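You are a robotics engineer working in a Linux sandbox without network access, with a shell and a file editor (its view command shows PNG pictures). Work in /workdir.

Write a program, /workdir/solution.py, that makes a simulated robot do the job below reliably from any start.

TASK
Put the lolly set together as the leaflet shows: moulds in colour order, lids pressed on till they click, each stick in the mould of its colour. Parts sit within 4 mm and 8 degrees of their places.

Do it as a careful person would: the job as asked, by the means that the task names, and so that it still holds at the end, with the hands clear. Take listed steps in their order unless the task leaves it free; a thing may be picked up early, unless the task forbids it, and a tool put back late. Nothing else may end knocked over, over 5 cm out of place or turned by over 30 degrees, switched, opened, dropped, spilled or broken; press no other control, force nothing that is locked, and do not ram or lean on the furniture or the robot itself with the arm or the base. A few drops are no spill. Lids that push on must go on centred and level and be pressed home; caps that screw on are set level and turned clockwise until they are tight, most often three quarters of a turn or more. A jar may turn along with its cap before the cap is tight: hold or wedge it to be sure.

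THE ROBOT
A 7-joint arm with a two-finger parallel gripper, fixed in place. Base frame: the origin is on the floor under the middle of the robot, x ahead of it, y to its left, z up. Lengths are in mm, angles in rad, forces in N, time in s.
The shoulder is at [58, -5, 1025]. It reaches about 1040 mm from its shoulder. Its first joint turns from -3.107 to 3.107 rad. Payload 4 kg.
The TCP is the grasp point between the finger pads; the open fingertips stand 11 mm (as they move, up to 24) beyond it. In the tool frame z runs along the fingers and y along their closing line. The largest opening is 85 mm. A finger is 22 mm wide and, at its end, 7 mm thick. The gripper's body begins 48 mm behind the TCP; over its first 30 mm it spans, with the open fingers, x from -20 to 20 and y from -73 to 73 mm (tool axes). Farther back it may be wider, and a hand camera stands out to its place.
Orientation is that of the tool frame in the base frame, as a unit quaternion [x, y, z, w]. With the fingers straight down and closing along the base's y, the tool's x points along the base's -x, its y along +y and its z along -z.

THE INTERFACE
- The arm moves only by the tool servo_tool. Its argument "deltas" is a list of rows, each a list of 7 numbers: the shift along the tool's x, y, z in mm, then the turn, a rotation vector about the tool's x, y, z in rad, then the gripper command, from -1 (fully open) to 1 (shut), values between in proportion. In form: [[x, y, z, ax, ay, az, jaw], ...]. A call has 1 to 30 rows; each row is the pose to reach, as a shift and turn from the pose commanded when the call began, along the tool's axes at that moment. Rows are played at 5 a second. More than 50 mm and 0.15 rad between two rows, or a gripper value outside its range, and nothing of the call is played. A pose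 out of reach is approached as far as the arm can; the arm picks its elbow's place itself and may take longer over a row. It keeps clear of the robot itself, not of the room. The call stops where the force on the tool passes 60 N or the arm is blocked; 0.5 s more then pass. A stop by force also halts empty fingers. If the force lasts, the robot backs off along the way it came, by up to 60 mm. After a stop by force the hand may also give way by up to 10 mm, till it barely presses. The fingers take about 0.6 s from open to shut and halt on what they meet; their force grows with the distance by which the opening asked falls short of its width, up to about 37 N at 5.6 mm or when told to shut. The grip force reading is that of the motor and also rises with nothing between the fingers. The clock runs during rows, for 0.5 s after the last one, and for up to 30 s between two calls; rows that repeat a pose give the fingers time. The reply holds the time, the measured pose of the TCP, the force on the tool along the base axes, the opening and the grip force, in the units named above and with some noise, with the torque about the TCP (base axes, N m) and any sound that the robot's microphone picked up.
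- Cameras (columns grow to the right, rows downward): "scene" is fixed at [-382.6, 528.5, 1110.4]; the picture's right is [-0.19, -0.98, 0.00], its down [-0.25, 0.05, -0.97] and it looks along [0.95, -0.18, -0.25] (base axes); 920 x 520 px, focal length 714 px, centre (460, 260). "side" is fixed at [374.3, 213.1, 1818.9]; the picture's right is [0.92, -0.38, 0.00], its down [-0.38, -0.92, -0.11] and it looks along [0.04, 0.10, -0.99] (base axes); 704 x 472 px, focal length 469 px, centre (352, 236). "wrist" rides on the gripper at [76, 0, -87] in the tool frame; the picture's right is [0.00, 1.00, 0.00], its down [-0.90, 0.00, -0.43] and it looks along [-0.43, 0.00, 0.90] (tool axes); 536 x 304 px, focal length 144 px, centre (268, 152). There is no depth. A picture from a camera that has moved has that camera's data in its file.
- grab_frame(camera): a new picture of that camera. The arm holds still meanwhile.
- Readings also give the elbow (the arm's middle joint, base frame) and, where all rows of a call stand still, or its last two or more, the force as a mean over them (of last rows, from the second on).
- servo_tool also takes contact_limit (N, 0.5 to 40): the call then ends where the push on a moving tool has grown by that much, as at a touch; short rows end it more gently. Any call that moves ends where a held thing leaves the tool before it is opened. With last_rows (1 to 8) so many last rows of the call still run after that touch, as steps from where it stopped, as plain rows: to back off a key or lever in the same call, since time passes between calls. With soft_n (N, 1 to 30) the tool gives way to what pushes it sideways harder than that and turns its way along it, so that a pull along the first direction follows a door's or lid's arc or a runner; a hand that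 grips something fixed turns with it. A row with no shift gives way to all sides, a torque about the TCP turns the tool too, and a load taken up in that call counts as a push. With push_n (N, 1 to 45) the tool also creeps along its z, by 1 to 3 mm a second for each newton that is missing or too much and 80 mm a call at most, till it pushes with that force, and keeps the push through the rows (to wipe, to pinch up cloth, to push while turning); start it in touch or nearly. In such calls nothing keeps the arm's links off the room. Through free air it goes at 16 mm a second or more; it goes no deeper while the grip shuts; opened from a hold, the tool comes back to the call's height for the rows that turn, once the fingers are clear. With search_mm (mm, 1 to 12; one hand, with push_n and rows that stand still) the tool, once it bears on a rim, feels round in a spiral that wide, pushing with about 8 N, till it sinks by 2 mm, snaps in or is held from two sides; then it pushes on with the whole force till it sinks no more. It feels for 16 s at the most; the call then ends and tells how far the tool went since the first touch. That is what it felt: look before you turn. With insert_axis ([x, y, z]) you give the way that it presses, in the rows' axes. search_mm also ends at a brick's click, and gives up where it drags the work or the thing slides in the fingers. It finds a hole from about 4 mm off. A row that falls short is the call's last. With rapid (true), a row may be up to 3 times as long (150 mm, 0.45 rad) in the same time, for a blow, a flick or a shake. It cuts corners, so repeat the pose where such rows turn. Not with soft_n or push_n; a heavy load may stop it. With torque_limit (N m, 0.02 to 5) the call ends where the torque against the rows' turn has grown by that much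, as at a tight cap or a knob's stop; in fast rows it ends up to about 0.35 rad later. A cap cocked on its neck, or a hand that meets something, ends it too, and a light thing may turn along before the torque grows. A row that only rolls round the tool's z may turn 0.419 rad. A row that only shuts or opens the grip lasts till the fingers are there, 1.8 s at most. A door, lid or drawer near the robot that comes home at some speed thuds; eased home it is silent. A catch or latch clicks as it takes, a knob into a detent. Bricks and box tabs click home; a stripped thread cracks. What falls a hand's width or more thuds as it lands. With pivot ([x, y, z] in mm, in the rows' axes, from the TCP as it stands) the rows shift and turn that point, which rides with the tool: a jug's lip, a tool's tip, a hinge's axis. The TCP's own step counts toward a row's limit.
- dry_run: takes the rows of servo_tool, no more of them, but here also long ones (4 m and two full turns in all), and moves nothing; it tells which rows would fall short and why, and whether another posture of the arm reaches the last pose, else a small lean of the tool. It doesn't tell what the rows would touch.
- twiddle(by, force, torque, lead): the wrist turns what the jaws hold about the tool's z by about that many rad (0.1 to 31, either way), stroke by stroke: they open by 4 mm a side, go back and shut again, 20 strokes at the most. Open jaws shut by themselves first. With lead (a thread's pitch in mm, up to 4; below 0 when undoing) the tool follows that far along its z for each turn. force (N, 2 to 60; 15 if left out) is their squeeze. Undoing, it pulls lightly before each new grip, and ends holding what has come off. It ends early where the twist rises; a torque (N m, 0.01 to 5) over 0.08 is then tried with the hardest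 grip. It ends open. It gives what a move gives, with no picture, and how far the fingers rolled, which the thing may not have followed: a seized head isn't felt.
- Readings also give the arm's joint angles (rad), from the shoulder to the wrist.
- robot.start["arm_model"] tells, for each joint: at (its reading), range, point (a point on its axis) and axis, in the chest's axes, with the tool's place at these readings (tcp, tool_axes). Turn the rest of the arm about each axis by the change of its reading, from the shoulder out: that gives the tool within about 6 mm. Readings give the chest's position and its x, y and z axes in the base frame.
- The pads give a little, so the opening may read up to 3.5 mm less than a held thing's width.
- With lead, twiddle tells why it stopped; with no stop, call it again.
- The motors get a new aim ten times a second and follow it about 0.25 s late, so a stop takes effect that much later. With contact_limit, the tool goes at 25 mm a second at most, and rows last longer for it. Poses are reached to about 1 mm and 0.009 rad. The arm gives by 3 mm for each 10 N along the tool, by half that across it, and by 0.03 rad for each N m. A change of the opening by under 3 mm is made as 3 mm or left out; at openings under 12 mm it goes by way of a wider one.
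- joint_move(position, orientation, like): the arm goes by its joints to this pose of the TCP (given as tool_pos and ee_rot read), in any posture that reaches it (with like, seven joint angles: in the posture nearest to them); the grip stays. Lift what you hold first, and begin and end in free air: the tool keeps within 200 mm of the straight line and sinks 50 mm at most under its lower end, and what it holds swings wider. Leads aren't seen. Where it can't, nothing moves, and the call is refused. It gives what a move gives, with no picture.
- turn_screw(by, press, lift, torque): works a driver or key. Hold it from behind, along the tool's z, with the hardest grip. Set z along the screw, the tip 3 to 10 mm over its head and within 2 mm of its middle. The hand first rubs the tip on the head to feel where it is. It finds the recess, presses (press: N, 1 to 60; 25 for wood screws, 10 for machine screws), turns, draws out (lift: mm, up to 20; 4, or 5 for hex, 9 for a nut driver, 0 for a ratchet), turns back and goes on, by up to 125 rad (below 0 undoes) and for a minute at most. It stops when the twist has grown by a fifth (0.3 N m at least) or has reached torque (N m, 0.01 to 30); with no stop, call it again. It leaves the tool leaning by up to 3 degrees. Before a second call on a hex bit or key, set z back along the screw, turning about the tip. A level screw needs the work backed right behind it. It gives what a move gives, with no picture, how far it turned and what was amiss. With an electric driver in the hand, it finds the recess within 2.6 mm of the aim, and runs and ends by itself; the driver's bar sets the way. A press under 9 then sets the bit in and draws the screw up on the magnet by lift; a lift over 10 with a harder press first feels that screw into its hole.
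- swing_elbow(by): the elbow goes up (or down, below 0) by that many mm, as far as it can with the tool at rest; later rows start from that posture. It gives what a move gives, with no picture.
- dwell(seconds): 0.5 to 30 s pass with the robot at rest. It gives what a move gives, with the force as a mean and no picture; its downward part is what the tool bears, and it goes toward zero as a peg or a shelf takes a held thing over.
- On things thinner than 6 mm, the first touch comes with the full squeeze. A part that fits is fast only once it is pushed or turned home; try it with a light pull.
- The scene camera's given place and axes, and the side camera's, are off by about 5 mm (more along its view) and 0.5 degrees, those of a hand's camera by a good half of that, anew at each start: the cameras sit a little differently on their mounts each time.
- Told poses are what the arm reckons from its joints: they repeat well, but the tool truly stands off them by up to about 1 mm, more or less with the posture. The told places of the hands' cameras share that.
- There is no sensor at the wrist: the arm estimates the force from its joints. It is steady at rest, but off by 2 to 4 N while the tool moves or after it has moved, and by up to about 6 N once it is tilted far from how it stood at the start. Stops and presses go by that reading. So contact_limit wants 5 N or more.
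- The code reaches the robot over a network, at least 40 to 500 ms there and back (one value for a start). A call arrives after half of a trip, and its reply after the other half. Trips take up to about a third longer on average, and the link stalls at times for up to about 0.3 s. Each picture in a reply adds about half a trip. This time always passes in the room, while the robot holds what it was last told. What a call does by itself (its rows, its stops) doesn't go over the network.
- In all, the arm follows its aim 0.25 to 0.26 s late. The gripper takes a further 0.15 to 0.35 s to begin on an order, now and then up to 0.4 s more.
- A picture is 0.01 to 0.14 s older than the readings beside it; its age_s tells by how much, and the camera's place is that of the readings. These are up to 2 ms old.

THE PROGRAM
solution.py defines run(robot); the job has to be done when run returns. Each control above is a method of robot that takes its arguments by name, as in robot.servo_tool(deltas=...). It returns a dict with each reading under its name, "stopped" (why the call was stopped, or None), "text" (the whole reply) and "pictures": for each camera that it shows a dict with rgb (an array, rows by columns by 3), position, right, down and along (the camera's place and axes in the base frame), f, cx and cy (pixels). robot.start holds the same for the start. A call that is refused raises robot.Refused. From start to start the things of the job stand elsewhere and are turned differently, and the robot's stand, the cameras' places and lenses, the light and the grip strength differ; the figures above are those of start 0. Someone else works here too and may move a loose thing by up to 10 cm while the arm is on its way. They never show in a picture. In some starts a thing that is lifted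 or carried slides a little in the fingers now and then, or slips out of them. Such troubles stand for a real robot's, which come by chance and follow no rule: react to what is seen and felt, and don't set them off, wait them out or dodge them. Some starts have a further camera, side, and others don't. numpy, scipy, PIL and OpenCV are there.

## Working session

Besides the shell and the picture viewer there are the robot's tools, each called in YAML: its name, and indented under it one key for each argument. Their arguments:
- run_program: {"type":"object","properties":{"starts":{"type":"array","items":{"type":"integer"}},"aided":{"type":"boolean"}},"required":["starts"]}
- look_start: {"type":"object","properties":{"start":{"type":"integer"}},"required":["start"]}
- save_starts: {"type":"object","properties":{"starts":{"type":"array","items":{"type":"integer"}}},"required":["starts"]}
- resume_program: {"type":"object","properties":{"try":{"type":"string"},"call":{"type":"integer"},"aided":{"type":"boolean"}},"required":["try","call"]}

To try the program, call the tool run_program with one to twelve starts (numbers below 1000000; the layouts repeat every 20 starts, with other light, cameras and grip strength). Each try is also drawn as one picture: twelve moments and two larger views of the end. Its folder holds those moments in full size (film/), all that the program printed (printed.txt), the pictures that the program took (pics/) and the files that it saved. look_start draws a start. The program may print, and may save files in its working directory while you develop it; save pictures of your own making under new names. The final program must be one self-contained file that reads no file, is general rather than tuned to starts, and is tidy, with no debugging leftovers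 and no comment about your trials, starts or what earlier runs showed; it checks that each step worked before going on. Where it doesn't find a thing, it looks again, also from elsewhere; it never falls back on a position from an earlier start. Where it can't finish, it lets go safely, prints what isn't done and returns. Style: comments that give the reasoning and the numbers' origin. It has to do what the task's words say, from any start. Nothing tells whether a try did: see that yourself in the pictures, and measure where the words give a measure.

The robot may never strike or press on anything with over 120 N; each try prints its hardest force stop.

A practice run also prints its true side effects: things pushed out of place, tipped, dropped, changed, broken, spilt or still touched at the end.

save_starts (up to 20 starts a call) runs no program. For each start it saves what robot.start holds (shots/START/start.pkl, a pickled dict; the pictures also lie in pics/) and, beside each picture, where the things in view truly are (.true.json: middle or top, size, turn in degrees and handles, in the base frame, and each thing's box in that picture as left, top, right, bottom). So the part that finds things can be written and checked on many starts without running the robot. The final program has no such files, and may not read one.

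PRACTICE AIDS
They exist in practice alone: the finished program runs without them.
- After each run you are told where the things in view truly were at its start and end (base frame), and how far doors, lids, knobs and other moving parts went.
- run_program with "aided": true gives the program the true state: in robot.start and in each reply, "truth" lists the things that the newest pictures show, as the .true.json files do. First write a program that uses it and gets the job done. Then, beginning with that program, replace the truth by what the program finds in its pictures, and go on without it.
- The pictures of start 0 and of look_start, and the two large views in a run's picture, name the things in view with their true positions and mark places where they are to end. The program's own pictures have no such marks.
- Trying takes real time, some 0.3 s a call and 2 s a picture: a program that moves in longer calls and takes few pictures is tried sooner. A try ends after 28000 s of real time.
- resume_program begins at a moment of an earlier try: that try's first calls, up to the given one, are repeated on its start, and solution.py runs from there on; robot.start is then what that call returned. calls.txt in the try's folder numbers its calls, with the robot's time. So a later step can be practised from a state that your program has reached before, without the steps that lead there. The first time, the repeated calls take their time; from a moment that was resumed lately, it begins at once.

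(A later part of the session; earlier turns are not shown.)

```bash
cd /workdir; R=$(ls -d runs/* | tail -1); echo $R; sed "s/'size': [^]]*], //g; s/'name': //g" $R/printed.txt | cut -c1-330; ls $R/pics/*png | xargs -n1 basename | tr '\n' ' '
```

```text
runs/004_start0
hub t 4.5 p [ 350.1  350.1 1049.2] err [ 0.1  0.1 -0.8] rot [-5.22  2.18 -2.27] F [-0.2, 0.1, 0.5] T [0.16, -0.15, 0.03] w 85.1 0.1 j3,7 -0.51 -0.276 {}
t: 6.2
tool_pos: [349.9, 349.7, 1049.6]
ee_rot: [0.925, 0.381, -0.001, 0.001]
force: [-0.7, 0.6, 0.1]
torque: [0.06, -0.13, 0.06]
gripper_width: 85.1
gripper_force: 0.1
joint angles: [0.744, 0.367, -0.197, 1.401, 0.073, 1.384, -0.161]
elbow: [174.1, 96.9, 1417.9]
out of reach, approached as far as the arm can: row 1
chest position: [-0.1, -0.0, 1024.9]
chest axes: [[1.0, 0.0, 0.0], [0.0, 1.0, 0.0], [0.0, 0.0, 1.0]]
hold t 22.6 p [ 300.1  379.6 1020.1] err [ 0.1 -0.4  0.1] rot [-2.94 -3.37 -0.42] F [0.0, 1.1, -0.2] T [-0.06, 0.15, 0.05] w 85.1 0.1 j3,7 -0.279 -0.325 {'mean force': [0.22, 0.87, -0.53]}
hold t 24.1 p [ 300.   379.7 1020.2] err [ 0.  -0.3  0.2] rot [-2.94 -3.37 -0.42] F [0.0, 1.1, -0.2] T [-0.05, 0.14, 0.06] w 85.1 0.1 j3,7 -0.279 -0.325 {'mean force': [0.04, 1.04, -0.2]}
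hold t 25.6 p [ 299.9  379.7 1020.2] err [-0.1 -0.3  0.2] rot [-2.94 -3.37 -0.42] F [0.1, 0.9, -0.2] T [-0.03, 0.15, 0.09] w 85.1 0.1 j3,7 -0.279 -0.325 {'mean force': [0.06, 1.02, -0.18]}
[0.3, 0, 0] t 26.6 p [ 300.   379.7 1020.2] err [-0.3 -0.3  0.2] rot [-2.94 -3.37 -0.42] F [0.1, 1.0, -0.2] T [-0.04, 0.16, 0.06] w 85.1 0.0 j3,7 -0.279 -0.325 {}
[0.3, 0, 0] t 27.6 p [ 300.   379.7 1020.2] err [-0.6 -0.3  0.2] rot [-2.94 -3.37 -0.42] F [0.0, 1.0, -0.3] T [-0.03, 0.15, 0.06] w 85.1 0.0 j3,7 -0.279 -0.325 {}
[0.3, 0, 0] t 28.6 p [ 301.1  380.5 1020.4] err [0.2 0.5 0.4] rot [-2.94 -3.37 -0.42] F [-0.1, 0.5, 0.0] T [0.0, 0.14, -0.03] w 85.1 0.1 j3,7 -0.279 -0.323 {}
[-0.3, 0, 0] t 29.8 p [ 301.   380.5 1020.4] err [0.4 0.5 0.4] rot [-2.94 -3.37 -0.42] F [-0.1, 0.6, 0.0] T [0.0, 0.14, -0.02] w 85.1 0.2 j3,7 -0.279 -0.323 {}
[-0.3, 0, 0] t 30.9 p [ 300.   380.8 1019.9] err [-0.3  0.8 -0.1] rot [-2.94 -3.37  1.43] F [0.1, 0.7, 0.1] T [-0.03, 0.03, 0.04] w 85.1 0.0 j3,7 -0.279 -0.326 {}
[0, 0.5, 0] t 32.0 p [ 300.1  380.8 1020. ] err [-0.2  0.3  0. ] rot [-2.94 -3.37 -0.42] F [0.1, 0.6, 0.1] T [-0.03, 0.01, 0.04] w 85.1 0.0 j3,7 -0.279 -0.325 {}
[0, 0.5, 0] t 33.0 p [ 300.4  381.6 1020.3] err [0.1 0.6 0.3] rot [-2.94 -3.37 -0.42] F [0.0, 0.5, 0.1] T [0.09, 0.0, -0.05] w 85.1 0.1 j3,7 -0.279 -0.326 {}
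[0, -0.5, 0] t 34.2 p [ 300.1  380.5 1020. ] err [-0.2  0.   0. ] rot [-2.94 -3.37 -0.42] F [0.1, 0.8, 0.2] T [0.01, 0.08, 0.01] w 85.1 0.1 j3,7 -0.279 -0.325 {}
[0, 0, -5] t 35.3 p [ 300.1  381.  1014.9] err [-0.2  0.5 -0.1] rot [-2.94 -3.37 -0.42] F [0.1, 0.5, 0.7] T [0.03, 0.06, 0.17] w 85.1 0.0 j3,7 -0.279 -0.326 {}
[0, 0, -5] t 36.4 p [ 300.3  380.9 1010. ] err [0.  0.4 0. ] rot [-2.94 -3.37 -0.42] F [-0.6, 0.6, 0.3] T [0.1, -0.02, 0.14] w 85.1 0.1 j3,7 -0.279 -0.328 {}
[0, 0, -5] t 37.5 p [ 300.   380.7 1004.9] err [-0.3  0.2 -0.1] rot [-2.94 -3.37 -0.42] F [-0.2, 0.7, 0.7] T [-0.03, 0.02, 0.09] w 85.1 0.1 j3,7 -0.279 -0.33 {}
above t 44.4 p [509.9 279.9 772. ] err [-0.1 -0.1  0. ] rot [-2.94 -3.37 -0.42] F [-1.6, 0.9, 0.0] T [-0.01, -0.23, 0.18] w 85.1 0.0 j3,7 -0.14 0.103 {'mean force': [-1.46, 0.9, -0.33]}
touch 85 t 48.0 p [509.7 279.7 750.5] err [0. 0. 0.] rot [0. 0. 0.] F [-0.9, -0.2, 1.3] T [0.01, 0.03, 0.23] w 85.1 0.1 j3,7 -0.136 0.101 {'stopped': "stopped in row 14: the force on the tool changed by as much as was asked; the commanded pose now lies on the row's line, as far along as the tool got", 'stopped in row 14': "the f
 hold t 49.4 p [509.8 279.9 750.6] err [0.1 0.2 0.1] rot [0. 0. 0.] F [-0.9, 0.1, 0.8] T [-0.01, 0.01, 0.21] w 85.1 0.0 j3,7 -0.134 0.099 {'mean force': [-0.93, 0.11, 0.8]}
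 up t 50.5 p [509.6 280.5 760.8] err [-0.1  0.8  0.3] rot [ 0.76 -1.85 -1.85] F [-0.4, 0.7, -0.6] T [-0.02, -0.12, -0.05] w 85.1 0.0 j3,7 -0.138 0.099 {}
above t 52.3 p [510.3 280.1 772. ] err [0.3 0.1 0. ] rot [-1.09 -2.61 -1.85] F [-0.4, 0.3, -0.3] T [-0.02, -0.01, 0.03] w 53.1 0.1 j3,7 -0.141 0.103 {'mean force': [-0.47, 0.28, -0.16]}
touch 53 t 54.7 p [510.7 280.3 760. ] err [0. 0. 0.] rot [0. 0. 0.] F [-0.4, -0.7, 1.5] T [0.2, 0.07, 0.07] w 53.1 0.3 j3,7 -0.138 0.101 {'stopped': "stopped in row 8: the force on the tool changed by as much as was asked; the commanded pose now lies on the row's line, as far along as the tool got", 'stopped in row 8': "the forc
 hold t 56.2 p [510.7 280.4 760. ] err [0.  0.1 0. ] rot [ 0.76 -1.85  0.  ] F [-0.3, -0.6, 1.0] T [0.19, 0.08, 0.07] w 53.1 0.0 j3,7 -0.138 0.101 {'mean force': [-0.3, -0.62, 0.95]}
 up t 57.2 p [510.3 280.1 769.8] err [-0.4 -0.2 -0.2] rot [-1.09 -2.61  0.  ] F [-0.1, 0.1, 0.0] T [0.04, 0.05, 0.03] w 53.1 0.0 j3,7 -0.14 0.103 {}
above t 58.9 p [509.3 280.6 772. ] err [-0.7  0.6  0. ] rot [ 0.76 -1.85  0.  ] F [-0.4, 0.1, -0.6] T [0.04, 0.06, 0.03] w 28.5 0.1 j3,7 -0.141 0.101 {'mean force': [-0.26, 0.12, -0.57]}
touch 29 t 61.1 p [509.4 279.7 763.3] err [0. 0. 0.] rot [0. 0. 0.] F [-0.9, 0.3, 1.5] T [0.11, -0.19, 0.05] w 28.5 0.1 j3,7 -0.138 0.101 {'stopped': "stopped in row 7: the force on the tool changed by as much as was asked; the commanded pose now lies on the row's line, as far along as the tool got", 'stopped in row 7': "the for
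 hold t 62.6 p [509.3 279.7 763.3] err [-0.1  0.   0. ] rot [ 0.76 -1.85  0.  ] F [-1.0, 0.3, 1.1] T [0.1, -0.19, 0.04] w 28.5 0.1 j3,7 -0.138 0.101 {'mean force': [-0.9, 0.38, 1.07]}
 up t 63.6 p [509.1 279.7 773.7] err [-0.3  0.   0.4] rot [ 0.76 -1.85  0.  ] F [-1.3, 1.4, -0.6] T [-0.09, -0.09, -0.02] w 28.5 0.1 j3,7 -0.141 0.103 {}
above t 65.2 p [510.3 279.9 771.4] err [ 0.3 -0.1 -0.6] rot [ 0.76 -1.85  0.  ] F [-1.3, 1.5, -0.1] T [-0.09, -0.06, 0.08] w 0.0 26.9 j3,7 -0.141 0.103 {'mean force': [-1.25, 1.58, -0.12]}
touch 0 t 67.3 p [510.3 280.4 763.7] err [0. 0. 0.] rot [0. 0. 0.] F [-1.4, 0.3, 0.7] T [0.04, -0.24, 0.15] w 0.0 28.0 j3,7 -0.138 0.101 {'stopped': "stopped in row 7: the force on the tool changed by as much as was asked; the commanded pose now lies on the row's line, as far along as the tool got", 'stopped in row 7': "the forc
 hold t 68.8 p [510.3 280.4 763.7] err [0. 0. 0.] rot [ 0. -0.  0.] F [-1.4, 0.3, 0.3] T [0.05, -0.21, 0.16] w 0.0 27.4 j3,7 -0.138 0.101 {'mean force': [-1.44, 0.33, 0.24]}
 up t 69.8 p [510.1 280.  773.5] err [-0.2 -0.4 -0.2] rot [-0. -0.  0.] F [-0.5, 0.7, -0.7] T [-0.04, -0.13, 0.03] w 0.0 27.7 j3,7 -0.141 0.103 {}
at mould t 77.2 p [381.  619.1 842.5] err [ 1.  -0.9  1.5] rot [ 1.8  -0.86 -3.19] F [-0.5, -0.2, -0.8] T [0.18, -0.13, 0.11] w 65.9 0.0 j3,7 -0.417 1.04 {}
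grip t 80.8 p [380.4 620.  841.7] err [0.4 0.  0.7] rot [-0.86 -1.81 -1.39] F [-0.1, -1.1, 1.2] T [0.06, -0.08, 0.13] w 47.7 36.8 j3,7 -0.417 1.042 {'mean force': [-0.06, -0.22, -0.25]}
[{'red lolly mould', 'centre': [380.0, 621.0, 793.0], 'yaw': -51.0, 'tilt': 0, 'foot_top_z': [748.0, 838.0]}]
SHORT [527.4 562.1 950. ] t: 104.0
tool_pos: [498.8, 537.8, 958.9]
ee_rot: [0.863, 0.504, 0.001, -0.001]
force: [-1.1, 0.9, 0.9]
torque: [0.09, -0.08, 0.15]
gripper_width: 47.7
gripper_force: 36.1
joint angles: [0.88, 1.215, -0.188, 0.052, 0.185, 1.873, 0.166]
elbow: [315.0, 299.8, 1172.8]
out of reach, approached as far as the arm can: row 8 (row 8: joint 4 at its end (1 is at the shoulder); short by 38.0 mm and 0.035 rad)
joints allow a turn about the tool's z of: [3.142, -2.793]
chest position: [-0.1, -0.0, 1024.9]
chest axes: [[1.0, 0.0, 0.0], [0.0, 1.0, 0.0], [0.0, 0.0, 1.0]]
SHORT [527.4 562.1 910. ] t: 105.3
tool_pos: [502.7, 540.7, 949.7]
ee_rot: [0.863, 0.505, 0.003, -0.002]
force: [0.5, 0.9, 0.1]
torque: [0.02, 0.17, 0.04]
gripper_width: 47.7
gripper_force: 36.5
joint angles: [0.881, 1.241, -0.187, 0.021, 0.185, 1.873, 0.171]
elbow: [317.0, 302.9, 1162.0]
out of reach, approached as far as the arm can: row 1 (row 1: joint 4 at its end (1 is at the shoulder); short by 21.0 mm and 0.0 rad)
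joints allow a turn about the tool's z of: [3.142, -2.793]
chest position: [-0.1, -0.0, 1024.9]
chest axes: [[1.0, 0.0, 0.0], [0.0, 1.0, 0.0], [0.0, 0.0, 1.0]]
over t 105.3 p [502.7 540.7 949.7] err [0. 0. 0.] rot [0. 0. 0.] F [0.5, 0.9, 0.1] T [0.02, 0.17, 0.04] w 47.7 36.5 j3,7 -0.187 0.171 {'out of reach, approached as far as the arm can': 'row 1 (row 1: joint 4 at its end (1 is at the shoulder); short by 21.0 mm and 0.0 rad)'}
[{'red lolly mould', 'centre': [503.0, 542.0, 901.0], 'yaw': -119.0, 'tilt': 0, 'foot_top_z': [856.0, 946.0]}]
in t 109.2 p [512.7 549.  899.6] err [0. 0. 0.] rot [0. 0. 0.] F [-1.1, -0.4, 0.6] T [0.17, -0.06, 0.14] w 47.7 36.5 j3,7 -0.159 0.169 {'stopped': "stopped in row 13: the force on the tool changed by as much as was asked; the commanded pose now lies on the row's line, as far along as the tool got", 'stopped in row 13': "the forc
[{'red lolly mould', 'centre': [513.0, 550.0, 851.0], 'yaw': -119.0, 'tilt': 0, 'foot_top_z': [806.0, 896.0]}]
SHORT [527.4 562.1 880. ] t: 112.9
tool_pos: [516.2, 552.8, 892.1]
ee_rot: [0.863, 0.505, 0.005, -0.004]
force: [-0.3, -0.4, -0.1]
torque: [0.28, -0.05, 0.18]
gripper_width: 65.6
gripper_force: 0.1
joint angles: [0.876, 1.314, -0.112, 0.038, 0.106, 1.778, 0.176]
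elbow: [324.8, 309.0, 1133.0]
out of reach, approached as far as the arm can: row 1 (row 1: joint 4 at its end (1 is at the shoulder); short by 19.0 mm and 0.0 rad)
joints allow a turn about the tool's z of: [3.142, -2.793]
chest position: [-0.1, -0.0, 1024.9]
chest axes: [[1.0, 0.0, 0.0], [0.0, 1.0, 0.0], [0.0, 0.0, 1.0]]
[{'red lolly mould', 'centre': [513.0, 550.0, 851.0], 'yaw': -119.0, 'tilt': 0, 'foot_top_z': [806.0, 896.0]}] [{'lolly rack', 'centre': [482.0, 473.0, 773.0], 'yaw': -117.0, 'tilt': 0, 'foot_top_z': [740.0, 806.0]}]
SHORT [527.4 562.1 950. ] t: 115.2
tool_pos: [516.6, 552.7, 901.7]
ee_rot: [0.863, 0.504, 0.009, -0.002]
force: [-0.7, -0.6, -0.4]
torque: [0.26, -0.06, 0.0]
gripper_width: 65.6
gripper_force: 0.1
joint angles: [0.878, 1.302, -0.066, 0.033, 0.07, 1.789, 0.176]
elbow: [323.1, 308.9, 1136.9]
out of reach, approached as far as the arm can: row 1 (row 1: joint 4 at its end (1 is at the shoulder); short by 21.0 mm and 0.0 rad)
joints allow a turn about the tool's z of: [3.142, -2.793]
chest position: [-0.1, -0.0, 1024.9]
chest axes: [[1.0, 0.0, 0.0], [0.0, 1.0, 0.0], [0.0, 0.0, 1.0]]
SHORT [300. 680. 900.] t: 118.2
tool_pos: [319.7, 665.6, 900.8]
ee_rot: [0.766, 0.643, 0.003, -0.005]
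force: [0.8, 0.3, -0.2]
torque: [0.19, 0.18, -0.02]
gripper_width: 65.6
gripper_force: 0.0
joint angles: [1.194, 1.306, -0.042, 0.026, 0.037, 1.799, 0.201]
elbow: [214.0, 374.9, 1136.1]
out of reach, approached as far as the arm can: row 7 (row 7: joint 4 at its end (1 is at the shoulder); short by 24.0 mm and 0.035 rad)
joints allow a turn about the tool's z of: [3.142, -2.793]
chest position: [-0.1, -0.0, 1024.9]
chest axes: [[1.0, 0.0, 0.0], [0.0, 1.0, 0.0], [0.0, 0.0, 1.0]]
at mould t 119.6 p [300.2 680.1 840.4] err [ 0.2  0.1 -0.6] rot [-2.81  0.24  1.29] F [-0.4, 0.9, -1.0] T [0.09, -0.01, 0.07] w 65.6 0.2 j3,7 -0.03 0.166 {}
grip t 122.1 p [300.4 680.1 840.6] err [ 0.4  0.1 -0.4] rot [-0.  0. -0.] F [-0.2, 0.9, -0.6] T [0.07, 0.0, 0.06] w 48.3 36.9 j3,7 -0.03 0.166 {'mean force': [-0.26, 0.93, -0.7]}
[{'orange lolly mould', 'centre': [300.0, 680.0, 793.0], 'yaw': -98.0, 'tilt': 0, 'foot_top_z': [748.0, 838.0]}]
SHORT [300. 680. 900.] t: 124.4
tool_pos: [298.7, 678.2, 889.8]
ee_rot: [0.766, 0.643, 0.006, -0.006]
force: [-0.1, 0.4, -1.4]
torque: [0.09, 0.05, 0.03]
gripper_width: 48.3
gripper_force: 36.4
joint angles: [1.229, 1.316, -0.014, 0.038, 0.01, 1.773, 0.166]
elbow: [201.9, 382.0, 1131.1]
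out of reach, approached as far as the arm can: row 2 (row 2: joint 4 at its end (1 is at the shoulder); short by 10.0 mm and 0.0 rad)
joints allow a turn about the tool's z of: [3.142, -2.793]
chest position: [-0.1, -0.0, 1024.9]
chest axes: [[1.0, 0.0, 0.0], [0.0, 1.0, 0.0], [0.0, 0.0, 1.0]]
over t 129.5 p [505.5 518.2 909.6] err [ 0.8   0.65 -0.4 ] rot [1.71 1.05 1.52] F [-0.8, 0.5, -0.1] T [0.05, -0.11, 0.09] w 48.3 36.2 j3,7 0.005 0.246 {}
[{'orange lolly mould', 'centre': [505.0, 518.0, 862.0], 'yaw': -115.0, 'tilt': 0, 'foot_top_z': [817.0, 907.0]}]
in t 131.8 p [505.9 518.2 898.3] err [0. 0. 0.] rot [0. 0. 0.] F [-0.9, 0.8, 1.4] T [-0.04, -0.09, 0.03] w 48.0 35.8 j3,7 0.005 0.244 {'stopped': "stopped in row 5: the force on the tool changed by as much as was asked; the commanded pose now lies on the row's line, as far along as the tool got", 'stopped in row 5': "the force o
[{'orange lolly mould', 'centre': [505.0, 517.0, 851.0], 'yaw': -116.0, 'tilt': 1, 'foot_top_z': [805.0, 896.0]}]
[{'orange lolly mould', 'centre': [521.0, 549.0, 817.0], 'yaw': -117.0, 'tilt': 88, 'foot_top_z': [803.0, 830.0]}] [{'lolly rack', 'centre': [482.0, 473.0, 773.0], 'yaw': -117.0, 'tilt': 0, 'foot_top_z': [740.0, 806.0]}]
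at lid t 143.4 p [613.3 111.7 771.9] err [ 0.3 -0.3 -0.1] rot [ 1.1  -1.67  2.75] F [0.7, 0.5, -0.2] T [0.07, 0.11, 0.04] w 68.8 0.0 j3,7 -0.024 0.956 {}
grip t 146.2 p [613.  111.7 772.3] err [ 0.  -0.3  0.3] rot [ 2.21 -3.34  2.75] F [0.4, 0.4, -0.2] T [0.1, 0.08, 0.15] w 52.8 36.8 j3,7 -0.024 0.956 {'mean force': [0.53, 0.43, -0.09]}
SHORT [452. 585. 950.] t: 168.2
tool_pos: [446.8, 579.6, 951.0]
ee_rot: [0.855, 0.519, 0.0, -0.001]
force: [-0.9, -0.5, 0.6]
torque: [0.12, -0.11, 0.08]
gripper_width: 52.8
gripper_force: 36.4
joint angles: [0.977, 1.237, -0.187, 0.024, 0.183, 1.878, 0.106]
elbow: [286.2, 326.1, 1164.0]
out of reach, approached as far as the arm can: row 7 (row 7: joint 4 at its end (1 is at the shoulder); short by 7.0 mm and 0.0 rad)
joints allow a turn about the tool's z of: [3.142, -2.967]
chest position: [-0.1, -0.0, 1024.9]
chest axes: [[1.0, 0.0, 0.0], [0.0, 1.0, 0.0], [0.0, 0.0, 1.0]]
lid over t 171.1 p [453.6 585.5 876. ] err [1.6 0.5 2. ] rot [ 3.78 -2.38 -0.  ] F [0.2, -0.2, 0.8] T [0.13, 0.08, 0.09] w 52.8 36.0 j3,7 -0.188 0.075 {}
{'drip lid', 'centre': [453.0, 585.0, 857.0], 'yaw': -117.0, 'tilt': 0, 'foot_top_z': [849.0, 864.0]} {'red lolly mould', 'centre': [452.0, 585.0, 795.0], 'yaw': -116.0, 'tilt': 132, 'foot_top_z': [747.0, 844.0]}
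lid touch t 175.0 p [453.3 584.3 857.1] err [0. 0. 0.] rot [0. 0. 0.] F [0.0, 1.1, 1.6] T [-0.06, -0.08, 0.15] w 52.8 36.4 j3,7 -0.185 0.066 {'stopped': "stopped in row 13: the force on the tool changed by as much as was asked; the commanded pose now lies on the row's line, as far along as the tool got", 'stopped in row 13': "th
{'drip lid', 'centre': [454.0, 585.0, 840.0], 'yaw': -117.0, 'tilt': 0, 'foot_top_z': [833.0, 847.0]}
press t 176.9 p [453.4 585.1 856.8] err [0.1 0.8 1.7] rot [-1.71 -1.04 -0.01] F [0.2, 0.0, 3.4] T [-0.04, -0.13, 0.1] w 52.8 36.4 j3,7 -0.183 0.065 {'mean force': [0.2, 0.03, 3.47]}
press t 178.3 p [454.6 584.6 856.2] err [1.3 0.3 3.1] rot [ 1.02 -1.71  6.17] F [1.0, 0.1, 5.2] T [-0.2, -0.11, 0.12] w 52.8 36.8 j3,7 -0.185 0.073 {'mean force': [0.87, -0.04, 5.13]}
press t 179.8 p [454.9 584.8 855.9] err [1.6 0.5 4.8] rot [ 2.06 -3.42  4.46] F [1.0, 0.0, 7.6] T [-0.31, -0.18, 0.16] w 52.8 36.8 j3,7 -0.185 0.073 {'mean force': [1.01, -0.07, 7.59]}
press t 181.2 p [454.8 585.1 855.8] err [1.5 0.8 6.7] rot [ 2.06 -3.42  4.46] F [0.9, -0.2, 8.6] T [-0.34, -0.18, 0.15] w 52.8 37.0 j3,7 -0.183 0.072 {'mean force': [0.8, -0.26, 8.62]}
press t 182.7 p [454.5 585.4 855.8] err [1.2 1.1 8.7] rot [ 4.12 -6.84  6.17] F [0.4, 0.0, 10.9] T [-0.41, -0.2, 0.12] w 52.8 36.7 j3,7 -0.183 0.072 {'mean force': [0.48, -0.34, 10.97]}
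press t 184.1 p [454.4 585.6 855.6] err [ 1.1  1.3 10.5] rot [ 5.17 -8.56  4.47] F [0.4, -0.1, 12.9] T [-0.43, -0.21, 0.12] w 52.8 36.7 j3,7 -0.183 0.07 {'mean force': [0.34, -0.19, 12.99]}
{'drip lid', 'centre': [455.0, 586.0, 838.0], 'yaw': -117.0, 'tilt': 1, 'foot_top_z': [831.0, 846.0]}
SHORT [453.3 584.3 845.1] t: 186.9
tool_pos: [454.1, 585.7, 855.5]
ee_rot: [0.854, 0.521, 0.007, 0.002]
force: [-0.2, 1.8, 0.4]
mean force: [-0.18, 1.73, 0.6]
torque: [-0.22, 0.03, 0.13]
gripper_width: 68.5
gripper_force: 0.0
joint angles: [0.946, 1.187, -0.182, 0.454, 0.18, 1.496, 0.07]
elbow: [293.2, 313.0, 1183.9]
joints allow a turn about the tool's z of: [3.142, -2.967]
chest position: [-0.1, -0.0, 1024.9]
chest axes: [[1.0, 0.0, 0.0], [0.0, 1.0, 0.0], [0.0, 0.0, 1.0]]
SHORT [452. 585. 900.] t: 188.4
tool_pos: [450.9, 584.4, 888.7]
ee_rot: [0.854, 0.521, 0.003, -0.001]
force: [-0.2, 0.5, -0.4]
torque: [-0.13, 0.1, 0.01]
gripper_width: 68.5
gripper_force: 0.0
joint angles: [0.949, 1.171, -0.185, 0.382, 0.171, 1.587, 0.077]
elbow: [290.0, 312.0, 1190.1]
joints allow a turn about the tool's z of: [3.142, -2.967]
chest position: [-0.1, -0.0, 1024.9]
chest axes: [[1.0, 0.0, 0.0], [0.0, 1.0, 0.0], [0.0, 0.0, 1.0]]
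{'drip lid', 'centre': [452.0, 586.0, 828.0], 'yaw': -116.0, 'tilt': 29, 'foot_top_z': [809.0, 847.0]} [{'red lolly mould', 'centre': [450.0, 586.0, 795.0], 'yaw': -116.0, 'tilt': 131, 'foot_top_z': [747.0, 843.0]}]
SHORT [452. 585. 950.] t: 190.7
tool_pos: [451.0, 583.7, 939.4]
ee_rot: [0.854, 0.521, 0.005, -0.001]
force: [0.3, 0.4, -0.2]
torque: [0.1, 0.12, 0.0]
gripper_width: 68.5
gripper_force: 0.0
joint angles: [0.977, 1.248, -0.155, 0.038, 0.155, 1.847, 0.113]
elbow: [287.9, 326.9, 1159.1]
out of reach, approached as far as the arm can: row 2 (row 2: joint 4 at its end (1 is at the shoulder); short by 11.0 mm and 0.0 rad)
joints allow a turn about the tool's z of: [3.142, -2.793]
chest position: [-0.1, -0.0, 1024.9]
chest axes: [[1.0, 0.0, 0.0], [0.0, 1.0, 0.0], [0.0, 0.0, 1.0]]
000_scene.png 000_side.png 000_wrist.png 008_scene.png 009_wrist.png 011_scene.png 012_wrist.png 058_wrist.png 060_wrist.png 068_scene.png 069_wrist.png 071_scene.png 072_wrist.png 077_wrist.png 079_wrist.png 083_wrist.png 088_wrist.png 090_wrist.png 096_wrist.png 098_wrist.png 102_wrist.png 107_wrist.png 109_wrist.png 111_wrist.png 116_scene.png 117_wrist.png 119_scene.png 120_wrist.png 124_wrist.png 127_wrist.png 129_wrist.png 137_wrist.png 140_wrist.png 
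```

```bash
cd /workdir; python3 - <<'E'
import cv2,numpy as np
P='/workdir/runs/004_start0/pics/'
ims=[cv2.resize(cv2.imread(P+f'{n:03d}_scene.png')[0:400,200:620],None,fx=1.5,fy=1.5,interpolation=cv2.INTER_CUBIC) for n in (8,11,68,71,116,119)]
cv2.imwrite('/workdir/v/b.jpg',np.vstack([np.hstack(ims[:3]),np.hstack(ims[3:])]))
ims=[cv2.resize(cv2.imread(P+f'{n:03d}_wrist.png')[70:270,168:368],None,fx=2.3,fy=2.3,interpolation=cv2.INTER_CUBIC) for n in (58,60,96,98,107,109,111,124)]
cv2.imwrite('/workdir/v/a.jpg',np.vstack([np.hstack(ims[:4]),np.hstack(ims[4:])]))
E
```

```text
(no output)
```

View /workdir/v/b.jpg

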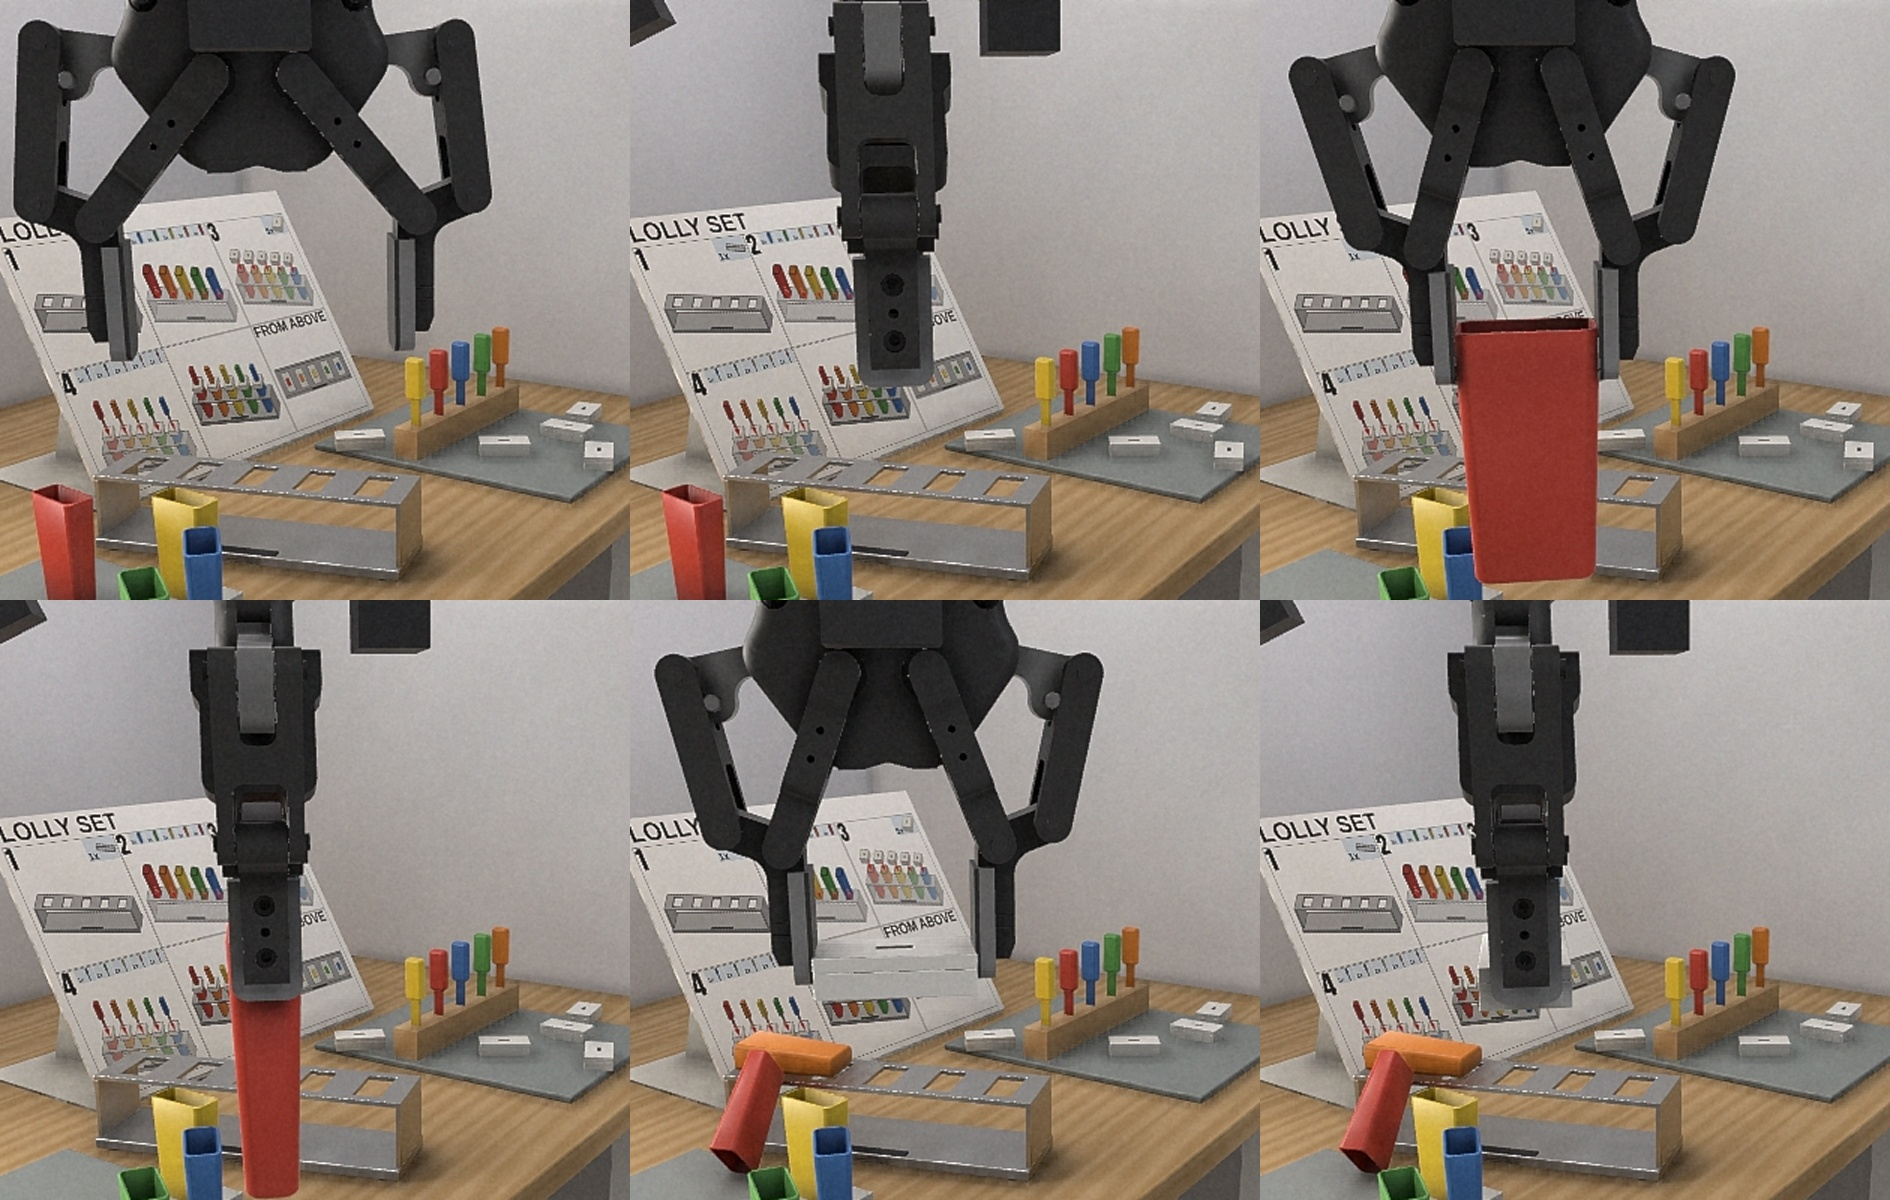

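View /workdir/v/a.jpg

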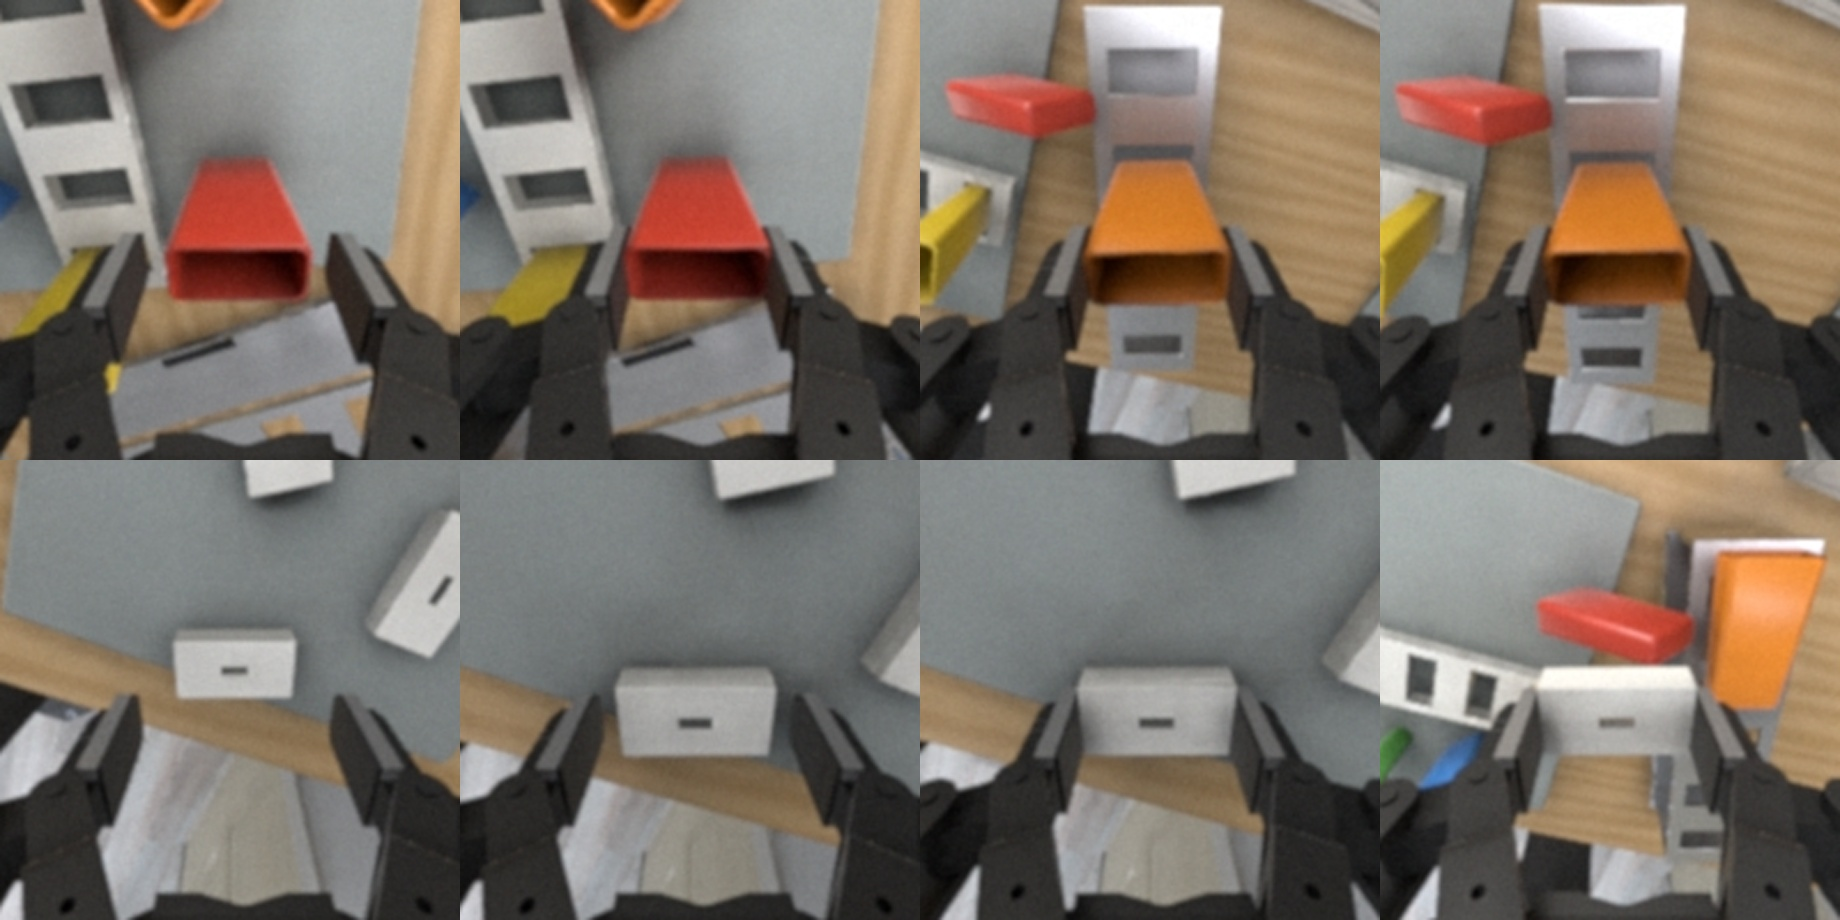

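```bash
cd /workdir; cat > t_ortho.py <<'E'
import pickle,numpy as np,cv2
from scipy.spatial.transform import Rotation as Rot
np.set_printoptions(precision=4,suppress=True)
S=pickle.load(open('runs/003_start0/shots.pkl','rb'))+pickle.load(open('runs/004_start0/shots.pkl','rb'))
E=[];O=[]
for s in S:
    if s['cam']!='wrist': continue
    p=s['pic'];R=Rot.from_quat(s['ee_rot']).as_matrix();C=np.array([p['right'],p['down'],p['along']]).T
    E.append(Rot.from_matrix(R.T@C).as_rotvec());O.append(R.T@(p['position']-s['tool_pos']))
print(Rot.from_rotvec(np.mean(E,0)).as_matrix(),np.std(E,0),np.mean(O,0),np.std(O,0))
ims=[]
Rr=Rot.from_euler('z',-117,degrees=True).as_matrix()
for i in (1,2,5,6):
    p=S[i]['pic'];C=np.array([p['right'],p['down'],p['along']])
    k=5;xs,ys=np.meshgrid(np.arange(-150,150,1/k),np.arange(-45,45,1/k))
    P=np.stack([xs,ys,xs*0],-1)@Rr.T+[482,473,806]
    q=(P-p['position'])@C.T
    im=cv2.remap(p['rgb'][:,:,::-1].copy(),(q[...,0]/q[...,2]*p['f']+p['cx']-.5).astype('f'),(q[...,1]/q[...,2]*p['f']+p['cy']-.5).astype('f'),cv2.INTER_CUBIC)
    for x in range(-140,150,10): cv2.line(im,((x+150)*k,0),((x+150)*k,20 if x%50 else 40),(0,0,255))
    for y in range(-40,45,10): cv2.line(im,(0,(y+45)*k),(30,(y+45)*k),(0,0,255))
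    ims.append(im)
cv2.imwrite('v/a.jpg',np.vstack(ims[1:]))
E
python3 t_ortho.py
```

```text
[[-0.0011 -0.9027 -0.4303]
 [ 1.     -0.001  -0.0005]
 [ 0.     -0.4303  0.9027]] [0.0016 0.002  0.0012] [ 76.4251   0.0228 -86.5806] [0.3681 0.3074 0.4805]
```

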